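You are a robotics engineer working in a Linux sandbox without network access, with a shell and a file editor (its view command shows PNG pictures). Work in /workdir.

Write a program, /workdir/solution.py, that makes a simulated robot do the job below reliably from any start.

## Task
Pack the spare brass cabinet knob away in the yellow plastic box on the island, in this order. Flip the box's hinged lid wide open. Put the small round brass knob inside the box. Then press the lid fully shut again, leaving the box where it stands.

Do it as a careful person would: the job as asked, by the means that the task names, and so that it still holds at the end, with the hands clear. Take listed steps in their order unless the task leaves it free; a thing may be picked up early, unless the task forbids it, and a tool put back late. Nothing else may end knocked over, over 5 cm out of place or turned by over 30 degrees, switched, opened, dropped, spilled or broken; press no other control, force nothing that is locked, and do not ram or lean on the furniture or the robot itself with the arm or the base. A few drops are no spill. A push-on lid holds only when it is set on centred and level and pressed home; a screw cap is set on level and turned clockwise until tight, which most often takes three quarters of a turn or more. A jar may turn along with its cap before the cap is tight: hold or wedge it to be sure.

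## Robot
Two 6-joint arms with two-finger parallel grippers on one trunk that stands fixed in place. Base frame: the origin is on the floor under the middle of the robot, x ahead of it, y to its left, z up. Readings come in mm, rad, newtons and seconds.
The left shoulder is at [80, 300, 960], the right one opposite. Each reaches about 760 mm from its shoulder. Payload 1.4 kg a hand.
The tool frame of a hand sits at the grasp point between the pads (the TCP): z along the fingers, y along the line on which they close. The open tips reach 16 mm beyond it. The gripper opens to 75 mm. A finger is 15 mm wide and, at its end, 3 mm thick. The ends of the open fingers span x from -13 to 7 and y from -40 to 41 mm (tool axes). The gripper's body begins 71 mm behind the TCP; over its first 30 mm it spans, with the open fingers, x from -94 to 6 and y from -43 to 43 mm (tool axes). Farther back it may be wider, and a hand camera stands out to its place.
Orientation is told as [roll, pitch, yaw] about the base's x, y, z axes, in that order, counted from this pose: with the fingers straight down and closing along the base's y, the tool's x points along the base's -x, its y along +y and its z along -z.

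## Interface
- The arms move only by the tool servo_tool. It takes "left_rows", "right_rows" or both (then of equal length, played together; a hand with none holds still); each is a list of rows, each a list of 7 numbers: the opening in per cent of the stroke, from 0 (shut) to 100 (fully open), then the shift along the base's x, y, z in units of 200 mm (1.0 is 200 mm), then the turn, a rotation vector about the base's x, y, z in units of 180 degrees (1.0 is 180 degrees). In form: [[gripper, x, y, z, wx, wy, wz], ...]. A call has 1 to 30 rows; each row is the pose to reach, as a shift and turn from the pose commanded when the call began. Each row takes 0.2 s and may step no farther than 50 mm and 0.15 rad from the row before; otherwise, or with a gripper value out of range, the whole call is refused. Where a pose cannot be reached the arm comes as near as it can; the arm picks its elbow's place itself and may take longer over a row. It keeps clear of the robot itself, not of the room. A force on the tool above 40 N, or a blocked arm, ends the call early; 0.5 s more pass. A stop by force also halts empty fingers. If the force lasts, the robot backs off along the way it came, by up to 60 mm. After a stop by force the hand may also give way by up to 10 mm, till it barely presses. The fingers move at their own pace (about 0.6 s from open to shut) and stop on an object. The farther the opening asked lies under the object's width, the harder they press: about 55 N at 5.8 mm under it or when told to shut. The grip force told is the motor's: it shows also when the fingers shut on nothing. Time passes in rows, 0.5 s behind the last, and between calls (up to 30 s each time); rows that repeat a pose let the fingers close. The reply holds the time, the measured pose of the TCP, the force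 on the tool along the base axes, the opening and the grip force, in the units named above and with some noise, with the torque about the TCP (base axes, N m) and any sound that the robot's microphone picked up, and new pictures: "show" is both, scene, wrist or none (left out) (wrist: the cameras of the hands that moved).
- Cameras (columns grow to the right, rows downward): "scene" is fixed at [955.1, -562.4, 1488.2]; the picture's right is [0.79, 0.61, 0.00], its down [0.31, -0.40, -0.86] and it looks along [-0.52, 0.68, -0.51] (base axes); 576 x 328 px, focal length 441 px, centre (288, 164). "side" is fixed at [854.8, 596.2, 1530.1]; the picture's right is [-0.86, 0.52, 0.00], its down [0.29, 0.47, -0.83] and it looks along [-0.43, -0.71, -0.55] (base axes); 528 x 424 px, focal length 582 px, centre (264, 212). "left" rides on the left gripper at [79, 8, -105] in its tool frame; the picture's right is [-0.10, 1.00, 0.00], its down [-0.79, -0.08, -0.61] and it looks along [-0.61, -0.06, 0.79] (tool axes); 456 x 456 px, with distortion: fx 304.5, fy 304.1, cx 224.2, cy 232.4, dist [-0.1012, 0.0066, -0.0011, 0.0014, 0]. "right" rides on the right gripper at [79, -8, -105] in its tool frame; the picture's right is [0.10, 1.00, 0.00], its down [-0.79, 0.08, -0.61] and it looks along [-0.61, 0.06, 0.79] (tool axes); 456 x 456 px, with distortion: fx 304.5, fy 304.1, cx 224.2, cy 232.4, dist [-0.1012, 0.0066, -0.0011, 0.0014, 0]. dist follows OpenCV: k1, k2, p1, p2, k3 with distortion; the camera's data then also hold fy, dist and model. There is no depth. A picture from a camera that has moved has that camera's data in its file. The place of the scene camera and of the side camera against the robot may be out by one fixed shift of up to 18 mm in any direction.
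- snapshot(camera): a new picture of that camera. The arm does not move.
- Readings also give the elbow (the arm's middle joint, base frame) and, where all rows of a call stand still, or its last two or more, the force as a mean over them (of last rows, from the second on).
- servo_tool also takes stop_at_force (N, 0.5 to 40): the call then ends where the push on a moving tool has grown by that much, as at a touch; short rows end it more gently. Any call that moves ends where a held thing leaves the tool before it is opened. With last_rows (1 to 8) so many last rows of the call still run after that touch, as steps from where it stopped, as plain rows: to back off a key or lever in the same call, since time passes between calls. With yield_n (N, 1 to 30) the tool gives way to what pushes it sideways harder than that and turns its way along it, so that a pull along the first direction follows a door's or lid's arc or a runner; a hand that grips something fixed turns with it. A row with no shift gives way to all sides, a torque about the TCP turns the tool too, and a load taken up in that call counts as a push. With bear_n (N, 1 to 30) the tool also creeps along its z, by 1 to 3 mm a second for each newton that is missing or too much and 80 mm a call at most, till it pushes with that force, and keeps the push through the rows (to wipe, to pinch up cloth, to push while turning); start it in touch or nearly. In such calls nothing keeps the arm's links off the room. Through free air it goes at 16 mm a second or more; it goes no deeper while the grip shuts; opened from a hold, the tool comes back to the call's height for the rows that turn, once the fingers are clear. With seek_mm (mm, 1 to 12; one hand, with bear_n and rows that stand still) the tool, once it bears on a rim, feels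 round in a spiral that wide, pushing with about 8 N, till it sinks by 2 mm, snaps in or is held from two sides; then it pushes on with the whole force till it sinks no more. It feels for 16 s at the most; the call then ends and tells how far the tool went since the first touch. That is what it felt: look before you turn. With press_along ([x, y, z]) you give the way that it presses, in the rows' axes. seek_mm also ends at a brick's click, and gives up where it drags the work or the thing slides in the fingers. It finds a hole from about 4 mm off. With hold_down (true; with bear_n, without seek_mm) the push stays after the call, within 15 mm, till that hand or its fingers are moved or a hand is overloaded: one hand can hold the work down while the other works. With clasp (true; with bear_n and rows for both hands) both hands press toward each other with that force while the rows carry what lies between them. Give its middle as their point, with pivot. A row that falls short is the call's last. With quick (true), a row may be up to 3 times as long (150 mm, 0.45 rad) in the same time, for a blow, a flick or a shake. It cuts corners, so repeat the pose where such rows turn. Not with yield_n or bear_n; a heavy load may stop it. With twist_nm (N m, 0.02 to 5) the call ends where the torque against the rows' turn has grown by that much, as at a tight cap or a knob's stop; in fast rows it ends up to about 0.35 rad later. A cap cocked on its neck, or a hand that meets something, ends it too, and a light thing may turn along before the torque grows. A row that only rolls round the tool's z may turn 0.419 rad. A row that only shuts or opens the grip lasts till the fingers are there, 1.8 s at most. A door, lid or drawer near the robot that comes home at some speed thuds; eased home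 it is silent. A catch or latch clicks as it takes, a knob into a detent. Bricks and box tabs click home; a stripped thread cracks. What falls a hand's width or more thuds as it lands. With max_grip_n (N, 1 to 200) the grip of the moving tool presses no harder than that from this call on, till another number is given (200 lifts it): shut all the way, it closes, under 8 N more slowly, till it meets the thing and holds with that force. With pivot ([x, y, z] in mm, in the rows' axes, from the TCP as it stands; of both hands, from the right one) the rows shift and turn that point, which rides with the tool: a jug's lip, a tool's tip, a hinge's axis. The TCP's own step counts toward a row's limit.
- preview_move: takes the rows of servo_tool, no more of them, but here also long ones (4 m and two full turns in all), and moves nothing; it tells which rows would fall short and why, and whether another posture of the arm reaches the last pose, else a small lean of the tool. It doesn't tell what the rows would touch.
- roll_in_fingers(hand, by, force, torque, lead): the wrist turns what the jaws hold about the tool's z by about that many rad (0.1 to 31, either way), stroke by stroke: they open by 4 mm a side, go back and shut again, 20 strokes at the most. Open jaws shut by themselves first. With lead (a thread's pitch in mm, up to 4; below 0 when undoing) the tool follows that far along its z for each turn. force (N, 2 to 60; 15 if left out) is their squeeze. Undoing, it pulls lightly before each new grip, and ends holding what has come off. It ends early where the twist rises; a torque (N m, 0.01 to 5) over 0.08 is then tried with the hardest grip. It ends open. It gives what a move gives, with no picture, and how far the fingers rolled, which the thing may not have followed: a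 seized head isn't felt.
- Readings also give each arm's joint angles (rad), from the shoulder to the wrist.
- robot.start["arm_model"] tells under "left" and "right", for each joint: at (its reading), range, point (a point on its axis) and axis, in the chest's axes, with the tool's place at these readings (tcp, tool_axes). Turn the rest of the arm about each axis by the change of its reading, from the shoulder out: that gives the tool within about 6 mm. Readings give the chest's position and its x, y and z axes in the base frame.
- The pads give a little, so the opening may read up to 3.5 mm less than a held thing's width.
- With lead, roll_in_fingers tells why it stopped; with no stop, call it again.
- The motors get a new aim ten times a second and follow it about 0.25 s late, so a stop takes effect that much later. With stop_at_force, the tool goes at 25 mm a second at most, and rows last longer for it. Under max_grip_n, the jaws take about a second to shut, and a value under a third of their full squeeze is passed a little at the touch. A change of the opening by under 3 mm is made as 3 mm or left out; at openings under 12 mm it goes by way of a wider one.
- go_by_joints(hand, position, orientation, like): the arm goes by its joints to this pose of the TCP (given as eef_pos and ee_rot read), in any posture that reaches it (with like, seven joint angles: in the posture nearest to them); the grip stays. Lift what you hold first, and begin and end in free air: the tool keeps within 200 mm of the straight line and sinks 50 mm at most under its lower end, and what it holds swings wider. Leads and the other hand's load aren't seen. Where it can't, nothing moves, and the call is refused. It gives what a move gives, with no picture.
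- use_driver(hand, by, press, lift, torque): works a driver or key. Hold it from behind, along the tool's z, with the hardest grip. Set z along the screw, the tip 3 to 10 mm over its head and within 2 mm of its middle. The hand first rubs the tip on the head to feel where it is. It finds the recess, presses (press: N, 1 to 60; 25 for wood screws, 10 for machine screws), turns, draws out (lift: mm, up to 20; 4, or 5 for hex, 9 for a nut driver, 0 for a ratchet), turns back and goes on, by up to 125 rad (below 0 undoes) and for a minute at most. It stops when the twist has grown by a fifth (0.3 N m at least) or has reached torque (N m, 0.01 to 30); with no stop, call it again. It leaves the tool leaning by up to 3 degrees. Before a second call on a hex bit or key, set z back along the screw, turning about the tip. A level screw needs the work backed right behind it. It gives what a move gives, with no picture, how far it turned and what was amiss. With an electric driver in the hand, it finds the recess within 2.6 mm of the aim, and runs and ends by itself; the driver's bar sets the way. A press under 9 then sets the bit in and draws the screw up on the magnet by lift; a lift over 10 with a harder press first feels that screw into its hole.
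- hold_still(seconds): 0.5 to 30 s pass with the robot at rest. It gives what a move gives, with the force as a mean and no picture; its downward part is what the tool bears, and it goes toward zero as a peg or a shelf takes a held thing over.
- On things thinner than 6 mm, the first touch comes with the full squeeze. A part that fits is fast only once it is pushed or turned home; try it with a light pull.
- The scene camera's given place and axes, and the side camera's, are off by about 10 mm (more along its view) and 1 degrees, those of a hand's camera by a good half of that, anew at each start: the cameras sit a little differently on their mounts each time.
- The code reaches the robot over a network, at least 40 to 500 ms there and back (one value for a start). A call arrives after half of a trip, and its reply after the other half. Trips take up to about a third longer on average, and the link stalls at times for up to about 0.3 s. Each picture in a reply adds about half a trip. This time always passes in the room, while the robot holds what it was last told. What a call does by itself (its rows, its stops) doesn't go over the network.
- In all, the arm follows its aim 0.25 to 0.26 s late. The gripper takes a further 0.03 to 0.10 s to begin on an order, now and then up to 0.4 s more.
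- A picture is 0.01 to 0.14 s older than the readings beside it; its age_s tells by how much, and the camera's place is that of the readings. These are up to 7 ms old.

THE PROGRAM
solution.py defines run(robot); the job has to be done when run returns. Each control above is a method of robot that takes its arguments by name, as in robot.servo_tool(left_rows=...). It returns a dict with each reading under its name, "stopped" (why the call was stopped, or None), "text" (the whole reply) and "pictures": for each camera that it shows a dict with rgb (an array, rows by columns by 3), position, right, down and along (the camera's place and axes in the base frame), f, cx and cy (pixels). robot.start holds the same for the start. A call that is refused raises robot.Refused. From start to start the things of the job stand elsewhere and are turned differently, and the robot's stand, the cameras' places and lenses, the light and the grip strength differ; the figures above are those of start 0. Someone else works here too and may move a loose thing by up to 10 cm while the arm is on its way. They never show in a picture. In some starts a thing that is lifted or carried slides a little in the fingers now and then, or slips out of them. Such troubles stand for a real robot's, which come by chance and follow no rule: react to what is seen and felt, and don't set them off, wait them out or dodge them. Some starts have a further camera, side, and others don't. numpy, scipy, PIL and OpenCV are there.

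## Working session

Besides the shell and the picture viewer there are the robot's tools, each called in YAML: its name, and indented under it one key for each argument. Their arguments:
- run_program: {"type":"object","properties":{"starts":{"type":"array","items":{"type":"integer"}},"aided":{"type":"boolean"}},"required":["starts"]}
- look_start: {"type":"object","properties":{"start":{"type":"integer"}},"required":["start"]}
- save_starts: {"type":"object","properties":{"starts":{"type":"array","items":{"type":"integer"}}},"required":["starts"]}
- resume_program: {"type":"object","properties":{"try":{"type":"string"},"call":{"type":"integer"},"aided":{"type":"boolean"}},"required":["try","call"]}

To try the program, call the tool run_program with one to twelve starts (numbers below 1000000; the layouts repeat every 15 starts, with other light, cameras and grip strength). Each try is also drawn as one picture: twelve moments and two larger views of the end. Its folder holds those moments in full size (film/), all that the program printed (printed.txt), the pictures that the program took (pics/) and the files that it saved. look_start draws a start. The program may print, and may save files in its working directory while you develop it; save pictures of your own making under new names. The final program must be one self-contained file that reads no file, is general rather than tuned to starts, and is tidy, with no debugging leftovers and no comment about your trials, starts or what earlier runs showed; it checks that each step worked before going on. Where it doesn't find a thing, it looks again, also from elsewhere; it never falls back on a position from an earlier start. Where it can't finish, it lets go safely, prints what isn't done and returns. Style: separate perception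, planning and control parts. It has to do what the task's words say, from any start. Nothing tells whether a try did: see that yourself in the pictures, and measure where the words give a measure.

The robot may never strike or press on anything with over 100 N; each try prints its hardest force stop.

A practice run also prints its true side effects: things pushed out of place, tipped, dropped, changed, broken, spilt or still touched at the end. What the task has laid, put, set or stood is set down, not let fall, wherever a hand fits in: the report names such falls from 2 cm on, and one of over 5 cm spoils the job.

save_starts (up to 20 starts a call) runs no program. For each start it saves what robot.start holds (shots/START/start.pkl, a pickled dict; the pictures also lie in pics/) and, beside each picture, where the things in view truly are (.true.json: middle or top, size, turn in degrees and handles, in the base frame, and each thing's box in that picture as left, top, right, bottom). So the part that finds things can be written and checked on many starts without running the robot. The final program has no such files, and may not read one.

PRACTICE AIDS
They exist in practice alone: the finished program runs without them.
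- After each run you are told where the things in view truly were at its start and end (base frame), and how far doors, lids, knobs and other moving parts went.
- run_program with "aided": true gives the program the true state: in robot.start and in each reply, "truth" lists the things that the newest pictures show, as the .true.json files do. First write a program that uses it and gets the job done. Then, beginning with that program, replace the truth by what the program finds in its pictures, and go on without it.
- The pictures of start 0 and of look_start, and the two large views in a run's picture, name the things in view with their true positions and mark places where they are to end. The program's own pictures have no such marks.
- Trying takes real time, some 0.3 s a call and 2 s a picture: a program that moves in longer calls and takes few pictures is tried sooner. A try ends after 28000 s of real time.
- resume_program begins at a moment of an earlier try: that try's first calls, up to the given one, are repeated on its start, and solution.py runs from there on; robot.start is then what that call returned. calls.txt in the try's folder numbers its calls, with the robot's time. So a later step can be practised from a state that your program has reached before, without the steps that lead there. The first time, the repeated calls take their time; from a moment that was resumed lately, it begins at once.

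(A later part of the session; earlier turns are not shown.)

```bash
cd /workdir && sed -n 280,570p src/f_job.py; cat dev/xl3.py
```

```text
        hand.point, wanted, trim = pry.corner, np.array([0, side * aside, 2]), np.zeros(3)
        for slack in np.linspace(0, 1, 7):
            self.move(hand, pry.pose(wanted + trim + [2.5, 0, 0]), within=0.7)
            hand.line(hand.box @ pry.pose(wanted + trim), 2).push([-3.5, 0, 0], (0, 0, 0), 3)
            self.play()
            fit = fit_box(self.look(hand), hand.box, tilt=0.02, yaw=0.04)
            miss = fit.pose.inv() @ hand.pose @ pry.corner - pry.seat - wanted if fit and fit.support > 0.45 else np.zeros(3)
            log('  miss', miss * [1, pry.side, 1], pry.dips[-1], pry.yaws[-1], H=hand)
            if abs(miss[1]) < 1.3 + slack and abs(miss[2]) < 1.8 + slack:
                return pry
            trim -= 0.6 * np.clip(miss, -4, 4) * [0, 1, 1]
            hand.push((0, 0, 0), (0, 0, 0), 2)

    def twist_pry(self, front, back, pry, backstop, push):
        """Squeezes the box between the hands and twists the fingertip up under the lip, all in one call."""
        first = front.box.inv() @ front.arm.forward(front.goal) @ pry.corner - pry.seat
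        front.push(push * np.array([-1, -backstop.skew, -0.19]), (0, 0, 0), 6)
        back.push(*backstop.load(push - 2, 10), 6).wait(13)
        for dip in np.linspace(pry.dips[-1], pry.dips[0], 13)[1:]:
            front.step(front.arm.solve(front.box @ pry.pose(first - [0, 0, np.interp(dip, [-10, 10], [1, 0])], dip)))
        front.wait(1).push([-3, 0, 0], (0, 0, 0), 6)
        back.push(*backstop.load(1.5, 8), 6)
        self.play()

    def unlatch(self):
        """One hand holds the box from behind while the other pries the lid off its catch."""
        ways = need(plan_unlatching(self.arms, self.box) or None, "the arms don't reach the catch")
        ways = [way for way in ways if way[0] > ways[0][0] - 1]
        _, name, pry, backstop = ways[self.attempt // 2 % len(ways)]
        log('unlatch', name, pry.side, pry.tilts[3], pry.yaws[3], backstop.note[:48])
        front = self.hands[name]
        back = front.partner
        self.rest(front)
        self.view(back, backstop.pose, [-20, 0, 45], 30)
        self.check_front(back, self.see_box(back))
        backstop = need(plan_backstop(back.arm, back.box, pry, front.arm)[1], "the arm doesn't reach behind the box")
        self.hold_box(back, backstop)
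        front.box = self.box
        self.view(front, pry.pose(), [40, 0, 45], OPEN)
        self.check_front(front, self.see_box(front))
        for push, aside in ((19, 0), (22, -0.7), (25, 0.7)):
            landed = self.land_pry(front, pry.side, aside)
            if landed:
                pry = landed
                self.twist_pry(front, back, pry, backstop, push + min(self.attempt, 3))
            front.push((0, 0, 0), (0, 0, 0), 2).line(front.arm.forward(front.goal).shifted(front.box.R @ [20, 0, 8]), 4)
            self.play()
            self.reach(front, pry.pose([32, 0, 4], dip=pry.dips[-1] - 8))
            gap = gap_width(self.see_box(front, near=True), front.box)
            log('pried', push, gap, H=front)
            if need(gap, "the seam can't be seen") > SHUT_GAP:
                self.angle = AJAR
                break
        back.opening += 6
        back.push((0, 0, 0), (0, 0, 0), 4).line(back.box @ backstop.pose.shifted(backstop.AWAY * 1.5), 5)
        self.play()
        self.rest(back)
        need(self.angle or None, "the catch holds")

    def swing_open(self):
        """Lifts the unlatched lid over its dead point."""
        hand, way = self.choose(plan_opening)
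        self.see_lid(hand, way.poses[0], [45, 0, 45])
        if self.angle == AJAR:
            way = need(plan_opening(hand.arm, hand.box), "the arm doesn't reach the lip")
            self.reach(hand, way.poses[0])
            hand.settle(2)
            self.see_box(hand, near=True)
            self.move(hand, *way.poses[:6], step=3)
            log('  lifted', H=hand)
            self.move(hand, *way.poses[6:], step=10)
            log('  swung', H=hand)
            self.angle = WIDE
            self.back_off(hand, 90)
            fit = self.see_lid(hand, way.poses[0], [-30, 0, 70])
            if fit.angle < np.radians(92):
                raise Failed("the lid is not wide open")

    def open_lid(self):
        if self.angle == 0 and (self.attempt == 0 or self.is_shut()):
            self.unlatch()
        self.swing_open()
        need(self.angle == WIDE or None, "the lid is still latched")

    def come_down(self, hand, way, into_box):
        self.reach(hand, way.poses[0])
        if into_box:
            self.see_box(hand, near=True)
        self.move(hand, *way.poses[:-1], step=7, within=2)
        self.move(hand, way.poses[-1], step=7)

    def close_in(self, hand, picking):
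        """Brings the fingers down round the knob on the island, guided by the hand's camera; gives the way taken."""
        self.view(hand, picking.poses[0], hand.box.inv() @ self.knob, KNOB_GAP)
        self.see_knob(hand)
        for _ in range(3):
            box = levelled(hand.box, self.knob[2])
            picking = need(plan_picking(hand.arm, box, box.inv() @ self.knob, self.angle), "the arm doesn't reach the knob")
            self.go(hand, hand.arm.solve(box @ picking.poses[0]))
            if self.see_knob(hand) < 15:
                break
        for above, within, far in ((18, 6, 30), (0, 3, 15)):
            for _ in range(3):
                hand.line(holding(box.R @ picking.poses[0].R, picking.point, self.knob + [0, 0, above]), 7)
                self.play()
                hand.settle(2)
                if self.see_knob(hand) > far:
                    raise Failed("the knob has moved")
                log('  at knob', hand.pose @ picking.point - self.knob, H=hand)
                if norm(hand.pose @ picking.point - self.knob - [0, 0, above]) < within:
                    break
        return picking

    def grip(self, hand):
        """Shuts the fingers on the knob. If they have met its flared head instead of its foot, they take it a little higher."""
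        hand.wait(5, opening=0)
        self.play()
        log('  grip', hand.width, H=hand)
        if 19.5 < hand.width < 29.5:
            hand.wait(3, opening=KNOB_GAP).line(hand.arm.forward(hand.goal).shifted([0, 0, 4]), 2).wait(5, opening=0)
            self.play()
            log('  regrip', hand.width, H=hand)
        if not 8 < hand.width < 36:
            hand.wait(3, opening=KNOB_GAP)
            self.play()
            raise Failed("the fingers missed the knob")

    def pick_knob(self, hand, picking):
        """Takes the knob by its foot and lifts it."""
        self.rest(hand.partner)
        self.view(hand, picking.poses[0], [-20, 0, 50], KNOB_GAP)
        self.see_box(hand)
        if self.inside is None:
            picking = self.close_in(hand, picking)
        else:
            self.come_down(hand, picking, True)
        self.knob, self.inside, self.packed = None, None, False
        self.grip(hand)
        self.origin, hand.grasp = hand.pose @ picking.point, picking
        hand.line(hand.arm.forward(hand.goal).shifted([0, 0, CARRY]), 10)
        self.play()

    def set_down(self, hand, spots):
        """Carries the knob to the best of these spots of the box frame and lets go of it there."""
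        grasp, into_box = need(hand.grasp, "the knob has slipped out"), outside_wall(spots[0]) < 0
        way = need(plan_placing(hand.arm, hand.box, grasp, spots, self.angle), "the arm doesn't reach the place")
        log('place', way.note[:56])
        self.come_down(hand, way, into_box)
        log('  down', hand.width, H=hand)
        need(hand.grasp, "the knob has slipped out")
        hand.wait(4, opening=max(hand.width + 14, 35))
        hand.grasp, self.packed, self.knob = None, into_box, None if into_box else hand.box @ way.places[-1]
        self.play()
        self.move(hand, way.poses[0], step=10)

    def put_back(self, hand):
        self.set_down(hand, hand.box.inv() @ self.origin[None])

    def put_down(self, hand):
        """Lowers a knob that is still held onto whatever is under it, and lets go."""
        if hand.grasp:
            above = (hand.pose @ hand.grasp.point)[2] - self.origin[2]
            with contextlib.suppress(Stopped):
                hand.line(hand.pose.shifted([0, 0, -above]), 5).play(stop_at_force=12)
            hand.wait(4, opening=KNOB_GAP).grasp = None
            self.play()

    def ready_knob(self):
        """Finds the knob, and sets it nearer if it can't well be taken from where it lies into the open box."""
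        if self.knob is None and self.inside is None:
            need(self.find_knob(), "the knob is not to be seen")
        if self.inside is not None:
            return
        closer = knob_on_island(self.anchored(self.glance(self.knob)), self.box, self.angle, self.knob)
        log('  closer', self.knob, closer)
        self.knob = self.knob if closer is None else np.r_[closer[:2], TABLE_Z]
        direct = plan_packing(self.arms, self.box, self.knob_place())[0]
        if direct < 1:
            rating, name, picking, placing = plan_relay(self.arms, self.box, self.knob_place(), self.angle, self.edge)
            log('relay', direct, rating, name)
            if rating > direct + 0.3:
                hand, spot = self.hands[name], self.box @ placing.places[-1]
                self.pick_knob(hand, picking)
                self.set_down(hand, hand.box.inv() @ np.r_[spot[:2], self.origin[2]][None])
                self.see_knob(hand)

    def pack_knob(self):
        """Sets the knob on the open box's floor. One that has fallen in is set down anew, if the fingers fit round it."""
        if self.angle < 1:
            self.ready_knob()
            self.open_lid()
        if self.packed and not (self.find_knob() and self.inside is None):
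            return
        self.ready_knob()
        _, name, picking, _ = plan_packing(self.arms, self.box, self.knob_place())
        if self.inside is not None and (not name or self.attempt > 5):
            return
        if not name:
            if plan_relay(self.arms, self.box, self.knob_place(), AJAR, self.edge)[1]:
                self.tip_lid()
            else:
                self.no_knob_at, self.knob = self.no_knob_at + [self.knob], None
            raise Failed("no arm reaches the knob while the lid is open")
        hand = self.hands[name]
        log('pack', name, picking.note[:56])
        self.pick_knob(hand, picking)
        self.set_down(hand, FLOOR_SPOTS)
        if knob_in_box(self.look(hand), hand.box) is None:
            need(self.look_inside(), "the knob is not to be seen in the box")

    def tip_lid(self):
        """Draws the open lid over its dead point, from where it sinks onto its catch."""
        hand, way = self.choose(plan_closing)
        self.view(hand, way.poses[0], [-65, 0, 80], OPEN)
        self.see_box(hand)
        way = need(plan_closing(hand.arm, hand.box), "the arm doesn't reach behind the lid")
        self.reach(hand, way.poses[0], 0)
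        self.heard_click()
        self.move(hand, *way.poses[1:], step=7)
        log('  tipped', H=hand)
        self.back_off(hand, 60)

    def heard_click(self):
        """Whether there has been a click since this was last asked."""
        heard = any(hand.clicked for hand in self.hands.values())
        for hand in self.hands.values():
            hand.clicked = False
        return heard

    def press_lid(self):
        """Presses the lid's front down, harder each time, until the catch has clicked."""
        hand, way = self.choose(plan_pressing)
        self.see_lid(hand, way.poses[0], [20, 0, 50])
        need(self.angle < 1 or None, "the lid has stayed open")
        way = need(plan_pressing(hand.arm, hand.box), "the arm doesn't reach the lid's front")
        self.reach(hand, way.poses[0], 0)
        self.move(hand, way.poses[1].shifted([0, 0, 3]))
        hand.point, self.angle, self.pressed = way.point, AJAR, True
        for force in (12, 17, 22, 27, 32, 36):
            hand.push([0, 0, -force], (0, 0, 0), 8).wait(3).push((0, 0, 0), (0, 0, 0), 6)
            self.play()
            log('  press', force, np.array(hand.reply[hand.name + '_wrist_force']), H=hand)
            if self.heard_click():
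                self.angle = 0.0
                break
        self.move(hand, way.poses[0], step=8)

    def is_shut(self):
        hand, way = self.choose(plan_opening)
        self.see_lid(hand, way.poses[0], [45, 0, 45])
        return self.angle == 0

    def shut_lid(self):
        if self.angle == WIDE:
            self.tip_lid()
        if not (self.pressed and self.is_shut()):
            self.press_lid()
            need(self.is_shut() or None, "the lid is not latched")
        self.rest()

    def keep_trying(self, step):
        """Runs a step until it works, getting clear and looking afresh after each failure."""
        for self.attempt in range(ATTEMPTS):
            try:
                if self.attempt and self.box:
                    self.find_box()
                step()
                return True
            except self.troubles as trouble:
                print(f"{step.__name__}: {trouble}")
                log('  failed', H=self.hands['left'])
                self.recover()
        return False


def run(robot):
    job = Job(robot)
    steps = [(job.get_ready, "raising the hands"), (job.find_box, "finding the box"), (job.ready_knob, "finding the knob"),
             (job.open_lid, "opening the lid"), (job.pack_knob, "putting the knob in"), (job.shut_lid, "shutting the lid")]
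    for k, (step, _) in enumerate(steps):
        if not job.keep_trying(step):
            print("Not done:", ", ".join(words for _, words in steps[k:]))
            return
        log('==', step.__name__, job.hands['left'].reply['t'])
    print("Done: the knob is in the box and the lid is latched.")


np.set_printoptions(suppress=True,precision=1,linewidth=200)
def things(r):
    t=r.get('truth') or []
    if isinstance(t,dict): t=t['things']
    return {x['name']:x for x in t}
def tbox(r):
    b=things(r)['lunch box'];return Pose(turn([0,0,np.radians(b['yaw']-90)]),b['centre'][:2]+[890.])
B0=[];K0=[];VERBOSE=0
def tr(r):
    T=things(r);o=''
    if 'lunch box' in T:
        b=T['lunch box'];v=np.array(b['centre']+[b['yaw']],float)
        if not B0: B0.append(v)
        d=v-B0[0];o+=f" |box {d[0]:.0f},{d[1]:.0f},{d[2]:.0f} {(d[3]+180)%360-180:.0f}d"+(f" t{b['tilt']}" if b['tilt'] else '')
    if 'brass cabinet knob' in T:
        k=T['brass cabinet knob'];v=np.array(k['centre']+[k['tilt']],float)
        if not K0 or norm(v-K0[-1])>1.5: K0.append(v);o+=' knob %d,%d,%d t%d'%tuple(v)
    if 'lunch box lid' in T: o+=f" lid {T['lunch box lid']['now']}"
    return o
def extra(r): return [ln[:90] for ln in r['text'].split('\n') if ln and not ln.startswith(('stop','left_','right_','chest','t:','left joints','right joints'))]
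def wrench(H):
    qc=H.arm.solve(H.command);pose,P,A=H.arm.chain(H.q);J=np.cross(A,pose@H.point-P)/1000
    tau=STIFFNESS*(qc-H.q);w=1/(STIFFNESS*FRICTION)
    return np.linalg.lstsq(J*w[:,None],tau*w,rcond=None)[0]
def lead(h): return round(norm(h.command.p-h.pose.p))
def lid_now(H): return things(H.reply)['lunch box lid']['now']
def log(*a,H=None):
    print(*[round(float(x),2) if isinstance(x,(float,np.floating)) else x for x in a],*([tr(H.reply),*extra(H.reply)] if H else []))
def log_fit(h,F):
    if F is None: print('  NO FIT',h.name);return
    d=h.box.inv()@F.pose
    if F.support<0.62 or VERBOSE: print('  fit',h.name[0],'%.2f'%F.support,F.count,d.p,np.degrees(rotvec(d.R)),'%.1f'%np.degrees(F.angle))
def preview(*hands):
    rows={h.name+'_rows':[[float(np.clip(o/0.75,0,100)),*((p.p-h.command.p)/200).tolist(),*(rotvec(p.R@h.command.R.T)/np.pi).tolist()] for p,o in h.rows[:30]] for h in hands}
    t=hands[0].robot.preview_move(**rows)['text']
    if not t.startswith('every row'): print('  PV',t[:250].replace('\n',' '))
def log_box(tag,b,h,*a):
    try:
        t=tbox(h.reply);e=t.inv()@b;log(tag,(b.p-t.p)[:2],np.degrees(rotvec(e.R)[2]),*a)
    except KeyError: log(tag,b.p,*a)
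_print=print
def print(*a):
    """dev: the long log goes to a file, the short one to the reply"""
    t=' '.join(map(str,a));open('log.txt','a').write(t+'\n')
    if QUIET and (t.startswith(('T ','  ','box','plan_','pinned','edges','place','pack ','lid','== get','== find','== ready','unlatch ','front','==','edges')) and not t.startswith('  failed')): return
    _print(t[:150])
QUIET=1
def log_short(r,n,moving):
    for l in r['text'].split('\n'):
        if 'out of reach' in l: print('SHORT',r['t'],n,[h.name for h in moving],l[:5],l[52:])
_log_short=log_short
def log_short(r,n,moving):
    _log_short(r,n,moving)
    with open('trace.txt','a') as f:
        for h in moving:
            c=h.rows[min(n,len(h.rows))-1][0];end=len(h.rows)<=n
            qc=h.arm.solve(c)
            f.write(f"{r['t']:.1f} {h.name[0]} n{n} cmd-pose {c.p-h.pose.p} "+(f"goal-pose {h.arm.forward(h.goal).p-h.pose.p} " if end else '')+f"qc-q {np.round((qc-h.q)*1000).astype(int)} F {np.array(r[h.name+'_wrist_force'])} q {np.round(h.q,2).tolist()} {tr(r)}\n")
```

```bash
cd /workdir && cat src/a_per.py
```

```text
import contextlib
import re

import cv2
import numpy as np
from scipy.ndimage import convolve1d, gaussian_filter, map_coordinates
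from scipy.optimize import least_squares
from scipy.spatial.transform import Rotation as Rot


def unit(v):
    return v / np.maximum(np.linalg.norm(v, axis=-1, keepdims=True), 1e-12)


def turn(vector):
    """Rotation matrices of rotation vectors."""
    vector = np.asarray(vector, float)
    return Rot.from_rotvec(vector.reshape(-1, 3)).as_matrix().reshape(vector.shape + (3,))


def rotvec(R):
    return Rot.from_matrix(R).as_rotvec()


def apply(R, v):
    return (R @ np.asarray(v, float)[..., None])[..., 0]


def norm(v):
    return np.linalg.norm(v, axis=-1)


class Pose:
    """A rigid placement, or a stack of them: points map as R @ x + p."""

    def __init__(self, R=np.eye(3), p=(0, 0, 0)):
        self.R, self.p = np.array(R, float), np.array(p, float)

    def __matmul__(self, other):
        if isinstance(other, Pose):
            return Pose(self.R @ other.R, apply(self.R, other.p) + self.p)
        points = np.asarray(other, float)
        return points @ np.swapaxes(self.R, -1, -2) + (self.p if points.ndim == 1 else self.p[..., None, :])

    def __getitem__(self, index):
        return Pose(self.R[index], self.p[index])

    def inv(self):
        R = np.swapaxes(self.R, -1, -2)
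        return Pose(R, -apply(R, self.p))

    def shifted(self, d):
        return Pose(self.R, self.p + d)

    def turned(self, vector, centre):
        R = turn(vector)
        return Pose(R @ self.R, centre + apply(R, self.p - centre))


def holding(R, point, place):
    """The pose with axes R that has one of its own points at a place."""
    return Pose(R, place - apply(R, point))


# Box frame: origin under the middle, x toward the lip, y along the hinge, z up.
HALF_DEPTH, HALF_LENGTH, CORNER, SEAM_Z, FLOOR = 69.0, 105.0, 25.3, 44.6, 3.0
HINGE = np.array([-71.0, 0.0, 44.0])
AJAR, WIDE = np.radians([2.6, 105])  # the lid resting on its catch, and at its stop
BASE_PROFILE = [(0, 12), (2, 6.7), (6, 5.1), (43.5, 0)]
LID_PROFILE = [(45.5, 0), (68, 2.6), (70.8, 5), (72.6, 8), (74, 12), (75.1, 18)]


def ring(z, inset, n=9):
    r = max(CORNER - 0.15 * inset, 2)
    t = np.linspace(0, np.pi / 2, n)
    return np.vstack([np.c_[sx * (HALF_DEPTH - inset - r) + r * np.cos(t + k * np.pi / 2),
                            sy * (HALF_LENGTH - inset - r) + r * np.sin(t + k * np.pi / 2), np.full(n, z)]
                      for k, (sx, sy) in enumerate([(1, 1), (-1, 1), (-1, -1), (1, -1)])])


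def resample(loop, step):
    """Evenly spaced points on a closed polygon, and the polygon's direction at each."""
    loop = np.vstack([loop, loop[:1]])
    s = np.r_[0, np.cumsum(np.linalg.norm(np.diff(loop, axis=0), axis=1))]
    t = np.arange(0, s[-1], step)
    k = np.searchsorted(s, t, side="right") - 1
    d = unit(loop[k + 1] - loop[k])
    return loop[k] + d * (t - s[k])[:, None], d


BASE = np.vstack([ring(*level) for level in BASE_PROFILE])
LID = np.vstack([ring(*level) for level in LID_PROFILE])
SEAM, SEAM_DIR = resample(ring(SEAM_Z, 0, 13), 3.5)


def lid_pose(angle):
    R = turn([0, -angle, 0])
    return Pose(R, HINGE - R @ HINGE)


class Picture:
    """A picture with its lens, its place and the colour maps that the finders use."""

    def __init__(self, data):
        self.rgb = np.asarray(data["rgb"])
        axes = np.array([data["right"], data["down"], data["along"]], float).T
        self.place = Pose(Rot.from_matrix(axes).as_matrix(), data["position"])
        self.f = np.array([data["f"], data.get("fy", data["f"])], float)
        self.centre = np.array([data["cx"], data["cy"]], float) - 0.5
        self.dist = np.array(data.get("dist", np.zeros(5)), float)
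        self.size = np.array(self.rgb.shape[1::-1])
        self.colour = cv2.GaussianBlur(self.rgb.astype(np.float32), (0, 0), 0.6)
        r, g, b = np.moveaxis(cv2.GaussianBlur(self.colour, (0, 0), 0.6) + 6, -1, 0)
        self.yellow = (g - b - 1.5 * np.maximum(r - g, 0) - 2 * np.maximum(g - r, 0)) / np.maximum(r, g)
        self.chroma = np.stack([np.log(r / g), np.log(b / g), np.log(g)], -1)
        self.light = np.log(self.colour[..., :2].mean(-1) + 8)
        self.hidden = np.zeros(self.rgb.shape[:2], np.uint8)

    def pixels(self, points):
        """Pixels of points given in the camera's frame."""
        u = np.clip(points[..., :2] / np.maximum(points[..., 2:], 5), -20, 20)
        k1, k2, p1, p2 = self.dist[:4]
        x, y = u[..., 0], u[..., 1]
        r2 = np.minimum(x * x + y * y, 2.5)
        d = np.stack([2 * p1 * x * y + p2 * (r2 + 2 * x * x), p1 * (r2 + 2 * y * y) + 2 * p2 * x * y], -1)
        return (u * (1 + k1 * r2 + k2 * r2 * r2)[..., None] + d) * self.f + self.centre

    def rays(self, pixels):
        """Directions, with unit depth in the camera's frame, of pixels."""
        pixels = np.asarray(pixels, float)
        u = np.concatenate([(pixels - self.centre) / self.f, np.ones(pixels.shape[:-1] + (1,))], -1)
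        for _ in range(6):
            u[..., :2] += (pixels - self.pixels(u * 100)) / self.f
        return u

    def sample(self, image, pixels):
        """Values of a map at pixels; NaN outside the picture and behind the gripper."""
        if image.ndim == 3:
            return np.stack([self.sample(image[..., k], pixels) for k in range(image.shape[2])], -1)
        at = [pixels[..., 1], pixels[..., 0]]
        values = map_coordinates(image, at, order=1, cval=np.nan)
        return np.where(map_coordinates(self.hidden, at, order=0) > 0, np.nan, values)

    def fill(self, *outlines):
        mask = np.zeros(self.rgb.shape[:2], np.uint8)
        for outline in outlines:
            cv2.fillPoly(mask, [np.round(outline).astype(np.int32)], 1)
        return mask

    def hide(self, centres, radii):
        """Marks the pixels behind these balls (base frame) as hidden."""
        X = self.place.inv() @ centres
        for x, pixel, r in zip(X, self.pixels(X), radii):
            if x[2] > max(r, 0.4 * norm(x)):
                cv2.circle(self.hidden, tuple(int(v) for v in pixel), int(self.f[0] * r / x[2]), 1, -1)


def grow(mask, px):
    kernel = cv2.getStructuringElement(cv2.MORPH_ELLIPSE, (2 * abs(int(px)) + 1,) * 2)
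    return (cv2.dilate if px > 0 else cv2.erode)(mask.astype(np.uint8), kernel) > 0


def likeness(pic, inside, outside):
    """For each pixel, the chance that its colour is one of those inside rather than outside."""
    shape = (32, 32, 8)
    cell = (pic.chroma - [-0.3, -2.4, 2.0]) / [1.0, 2.8, 3.7] * shape
    cell = np.clip(cell, 0, np.array(shape) - 1)
    index = np.ravel_multi_index(np.moveaxis(np.round(cell).astype(int), -1, 0), shape)
    a, b = (gaussian_filter(np.bincount(index[m], minlength=np.prod(shape)).reshape(shape) / max(m.sum(), 1), 0.9)
            for m in (inside, outside))
    return map_coordinates((a + 1e-7) / (a + b + 3e-7), np.moveaxis(cell, -1, 0), order=1)


def outline(pic, seen, body, spacing=4):
    """Points and directions, in the body's frame, along the outline of a convex body."""
    X = seen @ body
    body, X = body[X[:, 2] > 8], X[X[:, 2] > 8]
    if len(X) < 4:
        return np.zeros((0, 3)), np.zeros((0, 3))
    hull = cv2.convexHull((1000 * X[:, :2] / X[:, 2:]).astype(np.float32), returnPoints=False)[:, 0]
    return resample(body[hull], spacing * max(np.median(X[:, 2]), 80) / pic.f[0])


def search_lines(pic, X, D, reach, zoom=1.0):
    """Pixel lines across the edges through points X with directions D (camera frame); zoom spreads their samples."""
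    p = pic.pixels(X)
    t = unit(pic.pixels(X + 0.5 * D) - p)
    normal = np.c_[t[:, 1], -t[:, 0]] * np.reshape(zoom, (-1, 1))
    steps = np.arange(-reach - 4, reach + 4.01, 0.5)
    return p[:, None] + normal[:, None] * steps[None, :, None], normal


def find_borders(pic, chance, X, D, reach):
    """Where the box's colour ends on each search line, which lines have such a place, and which could show one."""
    lines, normal = search_lines(pic, X, D, reach)
    c = pic.sample(chance, lines)
    total = np.pad(np.cumsum(np.nan_to_num(c, nan=0.5), 1), ((0, 0), (1, 0)))
    step = (total[:, 8:-9] - total[:, :-17] - total[:, 17:] + total[:, 9:-8]) / 8
    at = (step - 0.2 * np.abs(np.linspace(-1, 1, step.shape[1]))).argmax(1)
    row = np.arange(len(X))
    near = pic.sample(pic.colour, lines[row[:, None], at[:, None] + np.arange(17)])
    inner, outer = near[:, 1:4].mean(1), near[:, -4:-1].mean(1)
    d = (inner - outer)[:, None]
    share = np.clip(((near[:, 2:-2] - outer[:, None]) * d).sum(2) / ((d * d).sum(2) + 1e-6), 0, 1)
    found = lines[row, at + 8] + normal * (0.5 * share.sum(1) - 3.25)[:, None]
    visible = np.isfinite(c[:, c.shape[1] // 2])
    glare = (pic.sample(pic.colour[..., 2], lines[:, c.shape[1] // 2 - 8]) > 170) & (reach < 8)
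    return found, (step[row, at] > 0.5) & np.isfinite(found).all(1) & ~glare, visible & ~glare


def find_dark_line(pic, chance, X, D, reach, width):
    """Where a dark line on the box, thin (0) or this wide, crosses each search line."""
    zoom = np.maximum(width * pic.f[0] / np.maximum(X[:, 2], 60) / 3, 1)
    lines, normal = search_lines(pic, X, D, int(reach / zoom.mean()) + 1 if width else reach, zoom)
    light, c = pic.sample(pic.light, lines), pic.sample(chance, lines)
    light = convolve1d(light, np.ones(7) / 7) if width else light
    depth = np.minimum(light[:, 2:-14], light[:, 14:-2]) - light[:, 8:-8]
    depth = np.nan_to_num(depth * (np.minimum(c[:, :-16], c[:, 16:]) > 0.4))
    at = (depth * (1 - 0.4 * np.abs(np.linspace(-1, 1, depth.shape[1])))).argmax(1)
    row = np.arange(len(X))
    a, b, c = (light[row, at + k] for k in (7, 8, 9))
    found = lines[row, at + 8] + normal * np.clip(0.25 * (a - c) / np.maximum(a + c - 2 * b, 1e-6), -0.5, 0.5)[:, None]
    return found, (depth[row, at] > 0.05) & np.isfinite(found).all(1)


class Fit:
    """The box as a picture shows it. count points of its edges match the picture, which is the share support of them."""

    def __init__(self, pic, pose, angle, count, support):
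        self.pic, self.pose, self.angle, self.count, self.support = pic, pose, angle, count, support


def box_edges(pic, seen, angle, reach):
    """Matches the box's outline and seam with the picture: model points, directions, on-lid flags and rays."""
    shut = abs(angle) < 0.01
    parts = [(Pose(), np.vstack([BASE, LID]))] if shut else [(Pose(), BASE), (lid_pose(angle), LID)]
    rims = [outline(pic, seen @ place, body) for place, body in parts]
    masks = [pic.fill(pic.pixels(seen @ place @ rim[0])) if len(rim[0]) else pic.fill() for (place, _), rim in zip(parts, rims)]
    whole, free = np.maximum.reduce(masks), pic.hidden == 0
    inside = grow(whole, -min(reach, 6) - 1) & (pic.yellow > (0.1 if reach > 6 else 0.0)) & free
    outside = grow(whole, reach + 40) & ~grow(whole, min(reach, 8) + 1) & (pic.yellow < 0.16) & free
    if inside.sum() < 30:
        return None
    chance = likeness(pic, inside, outside)
    matches, tried = [], 0
    for k, ((place, _), (P, D)) in enumerate(zip(parts, rims)):
        if not shut and len(P):
            keep = pic.sample(grow(masks[1 - k], 3 + (angle > 1) * 7 * pic.f[0] / norm(seen.p)).astype(float), pic.pixels(seen @ place @ P)) == 0
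            P, D = P[keep], D[keep]
        if len(P):
            found, good, visible = find_borders(pic, chance, seen @ place @ P, D @ (seen @ place).R.T, reach)
            matches.append((P[good], D[good], np.full(good.sum(), k == 1), found[good]))
            tried += visible.sum()
    if angle < 0.1 and norm(seen.p) / pic.f[0] < 1.5:
        seam = lid_pose(angle / 2) @ SEAM
        facing = -(unit(seen @ seam) * (np.cross(SEAM_DIR, [0, 0, 1]) @ seen.R.T)).sum(1) > 0.25
        facing &= (np.abs(seam[:, 1]) > 40) & (shut | (seam[:, 0] > 40))
        if facing.any():
            P, D = seam[facing], SEAM_DIR[facing]
            found, good = find_dark_line(pic, chance, seen @ P, D @ seen.R.T, reach, 140 * angle)
            matches.append((P[good], D[good], np.zeros(good.sum(), bool), found[good]))
            tried += good.sum()
    if not matches:
        return None
    P, D, on_lid, found = (np.concatenate(part) for part in zip(*matches))
    return P, D, on_lid, pic.rays(found), tried


def fit_box(pic, guess, angle=0.0, shift=15.0, tilt=0.05, yaw=0.1, swing=0.0, reaches=(30, 18, 10, 6, 4, 3)):
    """Refines the box's pose (and, with swing, the lid's angle). shift, tilt, yaw, swing: how unsure the guess is."""
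    sigma = np.array([shift, shift, shift, tilt, tilt, yaw, max(swing, 1e-6)])
    x, start, fit = np.zeros(7), pic.place.inv() @ guess, None

    def seen(x):
        return start @ Pose(turn(x[3:6]), x[:3])

    def misses(x):
        lid = lid_pose(angle + x[6])
        X = seen(x) @ np.where(on_lid[:, None], lid @ P, P)
        plane = np.cross(X, np.where(on_lid[:, None], D @ lid.R.T, D) @ seen(x).R.T)
        return pic.f[0] * (plane * rays).sum(1) / np.linalg.norm(plane[:, :2], axis=1)

    for reach in reaches:
        edges = box_edges(pic, seen(x), angle + x[6], reach)
        if edges is None or len(edges[0]) < 12:
            return None
        P, D, on_lid, rays, tried = edges
        for scale in np.array([1, 0.6, 0.4, 0.25, 0.2]) * reach:
            r = misses(x)
            J = np.stack([(misses(x + 1e-3 * d) - r) / 1e-3 for d in np.diag(sigma)], 1)
            w = 0.5 / (1 + (r / scale) ** 2) ** 2 / max(scale, 0.8) ** 2
            H = J.T @ (J * w[:, None]) + np.eye(7)
            x -= sigma * np.linalg.solve(H, J.T @ (w * r) + x / sigma)
        count = int((np.abs(misses(x)) < 1.2).sum())
        fit = Fit(pic, pic.place @ seen(x), angle + x[6], count, count / max(tried, 1))
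    return fit


# Tool frame: the outline of a finger as (x, distance from its pad, z).
FINGER_EDGE = np.array([(6.5, 21.9, -45), (6.5, 9, -14.3), (6.5, 3, 16), (6.5, 1.1, 16), (-6.2, 0.1, 16), (-48, 1.9, -35)])


def mount(side):
    """The hand camera's nominal place in the tool frame; side is +1 on the left hand, -1 on the right."""
    axes = np.array([[-0.097 * side, 0.995, 0], [-0.787, -0.077 * side, -0.612], [-0.609, -0.059 * side, 0.791]])
    return Pose(Rot.from_matrix(axes.T).as_matrix(), [79, 7.7 * side, -105])


def finger_edges(width):
    """Points and directions along the outlines of both fingers, in the tool frame."""
    P, D = resample(FINGER_EDGE, 1.0)
    n = int(np.linalg.norm(np.diff(FINGER_EDGE, axis=0), axis=1).sum())
    P, D = P[:n] + [0, width / 2, 0], D[:n]
    return np.vstack([P, P * [1, -1, 1]]), np.vstack([D, D * [1, -1, 1]])


def find_mount(pics, side, width):
    """The camera's true place in the tool frame, from the outline of the fingers in its pictures."""
    pic, (P, D), nominal = pics[0], finger_edges(width), mount(side)
    gx, gy = (np.concatenate([cv2.Sobel(np.log(p.colour + 12), cv2.CV_32F, *d) / 8 for p in pics], -1) for d in ((1, 0), (0, 1)))
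    X, D = nominal.inv() @ P, D @ nominal.R
    normal = search_lines(pic, X, D, 0)[1]
    sector = np.round(np.arctan2(normal[:, 1], normal[:, 0]) % np.pi / (np.pi / 12)).astype(int) % 12
    edge = np.stack([np.minimum(np.abs(gx * np.cos(a) + gy * np.sin(a)), 0.2).mean(-1) for a in np.arange(12) * np.pi / 12])

    def strength(maps, x):
        px = pic.pixels(X[None] + x[:, None, :3] + np.cross(x[:, None, 3:] / 300, X[None]))
        return map_coordinates(maps, [np.broadcast_to(sector, px.shape[:2]), px[..., 1], px[..., 0]], order=1).mean(1)

    best = np.zeros(6)
    for span, n, blur in ((18, 25, 1.5), (2.4, 9, 0.7), (0.6, 7, 0.5)):
        grid = np.stack(np.meshgrid(*[np.linspace(-span, span, n)] * 3), -1).reshape(-1, 3)
        maps = gaussian_filter(edge, (0, blur, blur))
        for trial in (np.c_[grid, 0 * grid], np.linspace(-8, 8, 33)[:, None] * np.eye(6)[5]):
            best = (best + trial)[strength(maps, best + trial).argmax()]
    return nominal @ Pose(turn(best[3:] / 300), best[:3]).inv(), strength(edge, best[None])[0] / edge.mean()


def gripper_mask(pic, camera, width):
    """The part of a hand camera's picture that its own gripper covers."""
    finger = FINGER_EDGE[:-1].tolist() + [(-48, 0, -35), (-94, 0, -62), (6.5, 0, -75), (6.5, 26, -75), (6.5, 26, -52)]
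    finger = np.array(finger) + [0, width / 2, 0]
    mask = pic.fill(*(pic.pixels(camera.inv() @ (finger * [1, s, 1])) for s in (1, -1)))
    mask[int(pic.pixels(camera.inv() @ np.array([6.5, 0, -58]))[1]) - 15:] = 1
    return grow(mask, 4).astype(np.uint8)
```

```bash
cd /workdir && cat src/b_find.py; head -40 runs/066_start30/log.txt; cat dev/lib.py dev/s14.py dev/ed.py
```

```text
TABLE_Z = 890.0
AREA = (330, 800), (-560, 560)  # where on the island the things of the job are looked for
SHUT_GAP = 1.35  # a seam that looks wider than this belongs to a lid that is ajar
FAR = 650.0  # from farther than this a camera shows no fine detail
HALF_TURN = Pose(turn([0, 0, np.pi]))


def on_level(pic, pixels, z):
    """Where the rays through pixels meet a level plane."""
    d = pic.rays(pixels) @ pic.place.R.T
    return pic.place.p + d * ((z - pic.place.p[2]) / np.minimum(d[..., 2], -1e-3))[..., None]


def standing(x, y, yaw):
    return Pose(turn([0, 0, yaw]), [x, y, TABLE_Z])


def levelled(box, z=TABLE_Z):
    return standing(*box.p[:2], np.arctan2(box.R[1, 0], box.R[0, 0])).shifted([0, 0, z - TABLE_Z])


def box_mask(pic, box, angle=0.0):
    """The pixels that the box covers."""
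    seen = pic.place.inv() @ box
    bodies = [seen @ BASE, seen @ lid_pose(angle) @ LID]
    return pic.fill(*(cv2.convexHull(pic.pixels(X[X[:, 2] > 8]).astype(np.float32))[:, 0] for X in bodies if X[:, 2].max() > 20)) > 0


def yellow_patches(pic):
    """Yellow patches on the island that are large enough to be the box: their masks and rough places."""
    for level in (0.2, 0.13, 0.07):
        yellow = grow(grow((pic.yellow > level) & (pic.hidden == 0), -1), 2)
        _, labels, stats, centres = cv2.connectedComponentsWithStats(yellow.astype(np.uint8))
        for k in 1 + np.argsort(-stats[1:, cv2.CC_STAT_AREA])[:6]:
            middle = on_level(pic, centres[k], TABLE_Z + 42)
            size = stats[k, cv2.CC_STAT_AREA] * (norm(middle - pic.place.p) / pic.f[0]) ** 2
            if 6000 < size < 90000 and all(low < v < high for v, (low, high) in zip(middle, AREA)):
                yield labels == k, middle


def plausible(fit):
    """Whether enough edges match, and the picture is yellow where an open lid would stand."""
    if fit is None or fit.support < 0.45:
        return False
    lid = box_mask(fit.pic, fit.pose, fit.angle) & ~box_mask(fit.pic, fit.pose) & (fit.pic.hidden == 0)
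    return fit.angle < 1 or (lid.sum() > 50 and (fit.pic.yellow[lid] > 0.05).mean() > 0.6)


def best_fit(fits):
    return max(filter(plausible, fits), key=lambda fit: fit.count * fit.support ** 2, default=None)


def search_box(pic, angle=0.0):
    """Finds the box anywhere on the island by its colour and outline. When it is shut, front and back may be swapped."""
    fits = []
    for patch, middle in yellow_patches(pic):
        def overlap(x):
            mask = box_mask(pic, standing(*x), angle) & (pic.hidden == 0)
            return (mask & patch).sum() / (mask | patch).sum()

        moves = np.vstack([np.zeros(3), np.eye(3), -np.eye(3)]) * [1, 1, 0.012]
        guesses = [np.r_[middle[:2], yaw] for yaw in np.radians(np.arange(0, 360 if angle > 0.3 else 180, 15))]
        for size, kept in ((40, 4), (40, 4), (25, 3), (25, 2), (15, 2), (10, 1), (6, 1), (3, 1)):
            guesses = [max(x + size * moves, key=overlap) for x in sorted(guesses, key=overlap)[-kept:]]
        if overlap(guesses[0]) > 0.5:
            near = dict() if norm(middle - pic.place.p) < 500 else dict(tilt=0.015, reaches=(10, 6, 4, 3, 3))
            fit = fit_box(pic, standing(*guesses[0]), angle, **near)
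            if fit and fit.support > 0.55:
                fits.append(fit)
                if fit.support > 0.8:
                    break
    return best_fit(fits)


def patch_on(pic, body, x, ys, zs):
    """The logarithm of the colours on an upright patch of a body, rows by z and columns by y."""
    y, z = np.meshgrid(ys, zs)
    return np.log(pic.sample(pic.colour, pic.pixels(pic.place.inv() @ body @ np.stack([x + 0 * y, y, z], -1))) + 8)


def facing(pic, box, side):
    """How squarely a camera sees the box's front (side 1) or back (side -1), and how many pixels a millimetre there spans."""
    eye = box.inv() @ pic.place.p - [side * HALF_DEPTH, 0, 35]
    return side * unit(eye)[0], pic.f[0] / norm(eye)


def front_vote(pic, box):
    """Above zero if the pose has the box's front right, below if it is swapped: only the front has a catch plate."""
    side = np.sign((box.inv() @ pic.place.p)[0])
    square, scale = facing(pic, box, side)
    line = patch_on(pic, box, side * HALF_DEPTH, np.arange(-46, 47), np.arange(25, 35)).mean(0)
    edges = np.array([line[k - 8:k - 1].mean(0) - line[k + 2:k + 9].mean(0) for k in range(12, 81)])
    if square < 0.25 or np.isnan(edges).any() or (line[:, 1] - line[:, 2]).min() < 0.15:
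        return 0.0
    contrast = max(norm(edges[k] - edges[k + 50]) - norm(edges[k] + edges[k + 50]) / 2 for k in range(19)) / 2
    return side * min(square * scale, 1.0) * np.clip((contrast - 0.14) / 0.07, -1, 1)


def gap_width(pic, box):
    """The width of the dark gap between lid and base beside the lip, or None where it can't be seen well."""
    square, scale = facing(pic, box, 1)
    light = np.exp(patch_on(pic, box, HALF_DEPTH, np.r_[-78:-44, 45:79], np.arange(35, 60, 0.5))[..., :2].mean(-1))
    light = light[:, np.isfinite(light).all(0)]
    if square < 0.25 or square * scale < 0.4 or light.shape[1] < 15:
        return None
    closed = cv2.morphologyEx(light, cv2.MORPH_CLOSE, np.ones((21, 1), np.uint8))
    return float(np.median(np.maximum(0.95 - light / closed, 0).sum(0)) * 0.5)


# The knob's outline as (height, radius), standing on its head.
KNOB_PROFILE = [(0, 11), (1.5, 14.8), (4, 16), (6, 15.8), (26, 8.5)]
KNOB = np.array([(r * np.cos(a), r * np.sin(a), z) for z, r in KNOB_PROFILE for a in np.arange(32) * np.pi / 16])


def brass_on_island(pic, box, angle):
    """How much yellower than wood each pixel beside the box is."""
    covered, distance = box_mask(pic, box, angle), norm(box.p - pic.place.p)
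    if distance > FAR:
        labels = cv2.connectedComponents(((pic.yellow > 0.2) | covered).astype(np.uint8))[1]
        covered = np.isin(labels, labels[covered])
    return np.where(grow(covered, 4 * pic.f[0] / distance + 2), np.nan, -(pic.chroma[..., 1] + 1.3 * pic.chroma[..., 0]))


def brass_in_box(pic, box):
    """How much redder or paler than the plastic each pixel inside the open box is."""
    opening = (pic.fill(pic.pixels(pic.place.inv() @ box @ ring(SEAM_Z, 2.5))) > 0) & (pic.hidden == 0)
    red, blue, _ = np.moveaxis(pic.chroma - (np.median(pic.chroma[opening], 0) if opening.any() else 0), -1, 0)
    return np.where(opening, 2.5 * np.maximum(red, 0) + np.clip(0.6 * blue - 0.15, 0, 0.4), np.nan)


def search_knob(pic, brass, level):
    """The likeliest places of the knob on a level surface, with their strength, best first."""
    xs, ys = (np.arange(low, high, 2.0) for low, high in AREA)
    places = np.stack(np.meshgrid(xs, ys, [level + 9], indexing="ij"), -1)[:, :, 0]
    X = pic.place.inv() @ places
    plan = pic.sample(brass, pic.pixels(X))
    seen = (np.isfinite(plan) & (X[..., 2] > 50)).astype(np.float32)
    plan = (np.nan_to_num(plan) * seen).astype(np.float32)

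    def mean(kernel, least):
        share = cv2.filter2D(seen, -1, kernel / kernel.sum())
        return np.where(share > least, cv2.filter2D(plan, -1, kernel / kernel.sum()) / np.maximum(share, 0.01), np.nan)

    u, v = np.meshgrid(*[np.arange(-44, 45, 2.0)] * 2)
    r, sector = np.hypot(u, v), np.round(np.arctan2(v, u) / (np.pi / 4)) % 8
    around = np.sort(np.nan_to_num([mean(1.0 * ((r > 28) & (r < 44) & (sector == k)), 0.4) for k in range(8)], nan=-9), 0)
    strength = np.nan_to_num(mean(1.0 * (r < 13), 0.6) - around[-2]) * (around[-3] > -9)
    peaks = np.argwhere((strength == cv2.dilate(strength, np.ones((31, 31)))) & (strength > 0.05))
    return sorted(((strength[i, j], places[i, j] - [0, 0, 9]) for i, j in peaks), key=lambda peak: -peak[0])


def knob_extents(pic, brass, place):
    """Directions in the picture, how far the brass patch at a place extends in each, and the knob's radius in pixels."""
    X = pic.place.inv() @ (place + [0, 0, 10])
    centre, radius = pic.pixels(X), 16 * pic.f[0] / max(X[2], 60)
    v, u = np.indices(brass.shape)
    off, brass = np.hypot(u - centre[0], v - centre[1]) / radius, np.where(pic.hidden > 0, np.nan, brass)
    near, around = (off < 0.8) & np.isfinite(brass), (off > 1.8) & (off < 3) & np.isfinite(brass)
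    if near.sum() < 30 or around.sum() < 30:
        return None
    ground, metal = np.median(brass[around]), np.percentile(brass[near], 70)
    mask = grow(grow((np.nan_to_num(brass, nan=-9) > ground + min(0.45 * (metal - ground), 0.2)) & (off < 2.2), -1), 1)
    count, labels = cv2.connectedComponents(grow(mask, 2).astype(np.uint8))
    if metal < ground + 0.15 or count < 2:
        return None
    pixels = np.argwhere(mask & (labels == 1 + np.bincount(labels[near], minlength=count)[1:].argmax()))[:, ::-1]
    directions = turn(np.arange(32)[:, None] * [0, 0, np.pi / 16])[:, :2, 0]
    extents = pixels @ directions.T
    free = np.isfinite(pic.sample(brass, pixels[extents.argmax(0)] + 3 * directions))
    return (directions[free], extents.max(0)[free] + 0.5, radius) if free.sum() >= 12 else None


def fit_knob(pic, brass, place):
    """The knob's place from its outline in a close picture; None if it isn't there. A lying knob counts as a lower one."""
    outline_seen = knob_extents(pic, brass, place)
    if outline_seen is None:
        return None
    directions, extents, radius = outline_seen

    def fit(pose, penalty):
        def moved(x):
            return Pose(turn(x[3:]) @ pose.R, pose.p + x[:3])

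        def misses(x):
            model = (pic.pixels(pic.place.inv() @ moved(x) @ KNOB) @ directions.T).max(0)
            return np.r_[(model - extents) * 16 / radius, x / [60, 60, 6, 0.05, 0.05, 0.5]]

        result = least_squares(misses, np.zeros(6), loss="soft_l1", x_scale=[1, 1, 1, 0.03, 0.03, 0.03], max_nfev=25)
        return result.cost / len(extents) + penalty, moved(result.x)

    fits = [fit(Pose(p=place), 0)]
    if fits[0][0] > 0.2:
        fits += [fit(Pose(turn([np.pi, 0, 0]), place + [0, 0, 26]), 0.15)]
        fits += [fit(holding(turn([0, 0, a]) @ turn([0, 1.95, 0]), [0, 0, 9], place + [0, 0, 13]), 0.15) for a in np.arange(6) * np.pi / 3]
    cost, pose = min(fits, key=lambda pair: pair[0])
    VERBOSE and log('  knob fit', fits[0][0], cost, pose.p, pose.R[2, 2], len(extents))
    if cost < 0.8:
        return np.r_[(pose @ [0, 0, 7])[:2], (pose @ KNOB)[:, 2].min() - 5 * (abs(pose.R[2, 2]) < 0.8)]


def knob_on_island(pic, box, angle, near=None, ruled_out=()):
    """The knob's place beside the box, or None. It is sought first near a given place."""
    brass = brass_on_island(pic, box, angle)
    peaks = search_knob(pic, brass, TABLE_Z if near is None else near[2])
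    log('  peaks', [(round(float(a), 2), p) for a, p in peaks[:2]]) if near is None else None
    if norm(pic.place.p - box.p) > FAR:
        places = [place for strength, place in peaks if strength > 0.25]
        return next((place for place in places if all(norm(place - wrong) > 5 for wrong in ruled_out)), None)
    places = [place for strength, place in peaks[:4] if strength > 0.2]
    for place in places if near is None else sorted(places, key=lambda place: norm(place - near)) + [near]:
        found = fit_knob(pic, brass, place)
        if found is not None:
            return found


def knob_in_box(pic, box):
    """The knob's place on the open box's floor, in the box frame, or None."""
    brass = brass_in_box(pic, box)
    for strength, place in search_knob(pic, brass, box.p[2] + FLOOR)[:1]:
        found = fit_knob(pic, brass, place)
        log('  inside', strength, box.inv() @ place, found if found is None else box.inv() @ found)
        if strength > 0.19:
            place = box.inv() @ (place if found is None or norm(found - place) > 30 else found)
            return np.clip(place, [-46, -82, FLOOR - 5], [46, 82, FLOOR])


def find_edge(pic):
    """The x of the island's front edge, where its reddish top begins; None if it isn't seen."""
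    xs = np.arange(250.0, 560, 2)
    places = np.stack(np.meshgrid(xs, np.arange(-500, 500, 5), [TABLE_Z], indexing="ij"), -1)[:, :, 0]
    X = pic.place.inv() @ places
    red = np.where(X[..., 2] > 50, pic.sample(pic.chroma[..., 0] - 0.5 * pic.chroma[..., 1], pic.pixels(X)), np.nan)
    steps = np.stack([red[k:k + 8].mean(0) - red[k - 8:k].mean(0) for k in range(8, len(xs) - 8)])
    strength = np.nansum(np.minimum(steps, 0.2), 1) / (np.isfinite(steps).sum(1) + 10)
    return xs[8 + strength.argmax()] if strength.max() > 0.08 else None


def fit_lid(pic, box):
    """Fits the box where it was, with its lid down or wide open, whichever the picture shows."""
    return best_fit([fit_box(pic, box), fit_box(pic, box, WIDE, swing=0.1)])


def locate_box(pic, last):
    """Finds the box, with its lid down or wide open: about where it was last seen, or else anywhere."""
    if last is None:
        return search_box(pic)
    fit = fit_lid(pic, last)
    return fit if fit and fit.support > 0.78 else best_fit([fit, search_box(pic), search_box(pic, WIDE)])
edges [np.float64(410.0), np.float64(416.0)]
== get_ready 2.1
box [ -3.5 -10.2] 2.19 0.92 72 0.38 0.0
box [ 5.4 -3.1] 0.28 0.95 97 0.84 0.0
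== find_box 8.1
  peaks [(0.4, array([686., -94., 890.])), (0.06, array([784., 220., 890.]))]
  closer [686. -94. 890.] [706.8 -83.2 873.2]
relay -inf -inf None
== ready_knob 15.0
unlatch left 1 57.0 13.0 room 0.52 spare 47 lead 130 gap 57 w 44.0 skew 0
pinned [ 2.7  0.6 -8.5]  |box 0,0,1 1d lid -0.0
  miss [-0.2  0.6 -2. ] 21.0 13.0  |box 0,0,1 1d lid -0.0
  miss [-0.1  0.8 -1.6] 21.0 13.0  |box 0,0,1 0d lid -0.0
pried 19 3.31  |box 0,0,1 0d lid 2.4
plan_opening left r 1.83 room 0.25 spare 32 clear 37 low 43 tilt 70 z [-
lid 0.0 3.82  |box 0,0,1 0d lid 2.6
  lifted  |box 2,-4,1 1d lid 9.2
  swung  |box 3,-4,1 1d lid 105.0
lid 103.45 0.01  |box 3,-4,1 1d lid 105.0
== open_lid 110.0
  closer [706.8 -83.2 890. ] [708.1 -83.6 879.2]
relay -inf -inf None
pack_knob: no arm reaches the knob while the lid is open
  failed  |box 3,-4,1 1d lid 105.0
box [ -4.7 -10.9] 1.73 0.98 52 2.0 1.83
box [ 6.  -4.1] -1.16 0.9 71 2.0 1.83
  peaks [(0.55, array([684., -92., 890.])), (0.07, array([798., 218., 890.]))]
  closer [684. -92. 890.] [702.6 -90.7 878.3]
relay -inf -inf None
plan_closing right r 1.71 room 0.45 spare 47 clear 15 low 27 tilt 80 z [ 
  tipped  |box 3,-4,1 1d lid -0.0 heard: click
pack_knob: no arm reaches the knob while the lid is open
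  failed  |box 3,-4,1 1d lid -0.0
box [ -2.1 -10.4] 0.99 0.92 72 2.0 0.05
box [ 5.6 -3.1] -0.41 0.94 96 2.0 0.05
  closer [702.6 -90.7 890. ] [709.  -84.1 871.3]
relay -inf -inf None
plan_opening left r 1.81 room 0.24 spare 27 clear 38 low 43 tilt 70 z [-
lid 0.0 0.33  |box 3,-4,1 1d lid -0.0
pack_knob: the lid is still latched
import pickle,json,glob,time,sys
for f in sorted(glob.glob('/workdir/src/[a-d]_*.py')): exec(open(f).read())
np.set_printoptions(suppress=True,precision=2,linewidth=200)
def load(s):
    d=pickle.load(open(f'/workdir/shots/{s}/start.pkl','rb'));T={}
    for f in glob.glob(f'/workdir/shots/{s}/pics/*.true.json'):
        for t in json.load(open(f))['things']: T[t['name']]=t
    b=T['lunch box'];return d,Pose(turn([0,0,np.radians(b['yaw']-90)]),b['centre'][:2]+[890.]),T
def rpic(f):
    d=json.load(open(f[:-4]+'.json'));d['rgb']=cv2.imread(f)[...,::-1];return Picture(d)
def rmount(run,name):
    f=sorted(glob.glob(f'{run}/pics/*_{name}.png'))[1];return find_mount([rpic(f)],1 if name=='left' else -1,75)[0]
def log(*a,**k): print(*[round(float(x),2) if isinstance(x,(float,np.floating)) else x for x in a])
def hpic(run,name,width):
    n=name.split('_')[1];M=rmount(run,n);pic=rpic(f'{run}/pics/{name}.png')
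    pic.place=pic.place@mount(1 if n=='left' else -1).inv()@M;pic.hidden=gripper_mask(pic,M,width);return pic
VERBOSE=1
exec(open('/workdir/dev/lib.py').read())
np.set_printoptions(precision=1)
which=sys.argv[1]
for s in map(int,sys.argv[2:]) if sys.argv[2:] else range(15):
    d,box,T=load(s);arms={n:Arm(d,n) for n in ('left','right')};t=time.time()
    knob=box.inv()@np.array(T['brass cabinet knob']['centre'][:2]+[890.])
    if which=='knob':
        r,n,w,w2=plan_packing(arms,box,knob);print(s,'%.2f'%r,n,w and w.note[:56],'|',w2 and w2.note[:56],'%.1f'%(time.time()-t))
        if r<0.7:
            r,n,w,w2=plan_relay(arms,box,knob,0);print('   relay %.2f'%r,n,w and w.note[:56],'|',w2 and w2.note[:56],w2 and box@w2.places[-1],'%.1f'%(time.time()-t))
    else:
        f=dict(open=plan_opening,close=plan_closing,press=plan_pressing)[which]
        W=[(f(a,box),n) for n,a in arms.items()];w,n=max(W,key=lambda x:x[0].rating if x[0] else -99)
        print(s,n,w and w.note,[x[0] and round(float(x[0].rating),1) for x in W],'%.1f'%(time.time()-t))
class F:
    def __init__(s,f): s.f='/workdir/src/'+f;s.s=open(s.f).read()
    def sub(s,a,b):
        assert a in s.s,a
        s.s=s.s.replace(a,b,1);s.save();return s
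    def cut(s,a,b,new):
        i=s.s.index(a);j=s.s.index(b,i+1) if b else len(s.s)
        s.s=s.s[:i]+new+s.s[j:];s.save();return s
    def save(s): open(s.f,'w').write(s.s)
```

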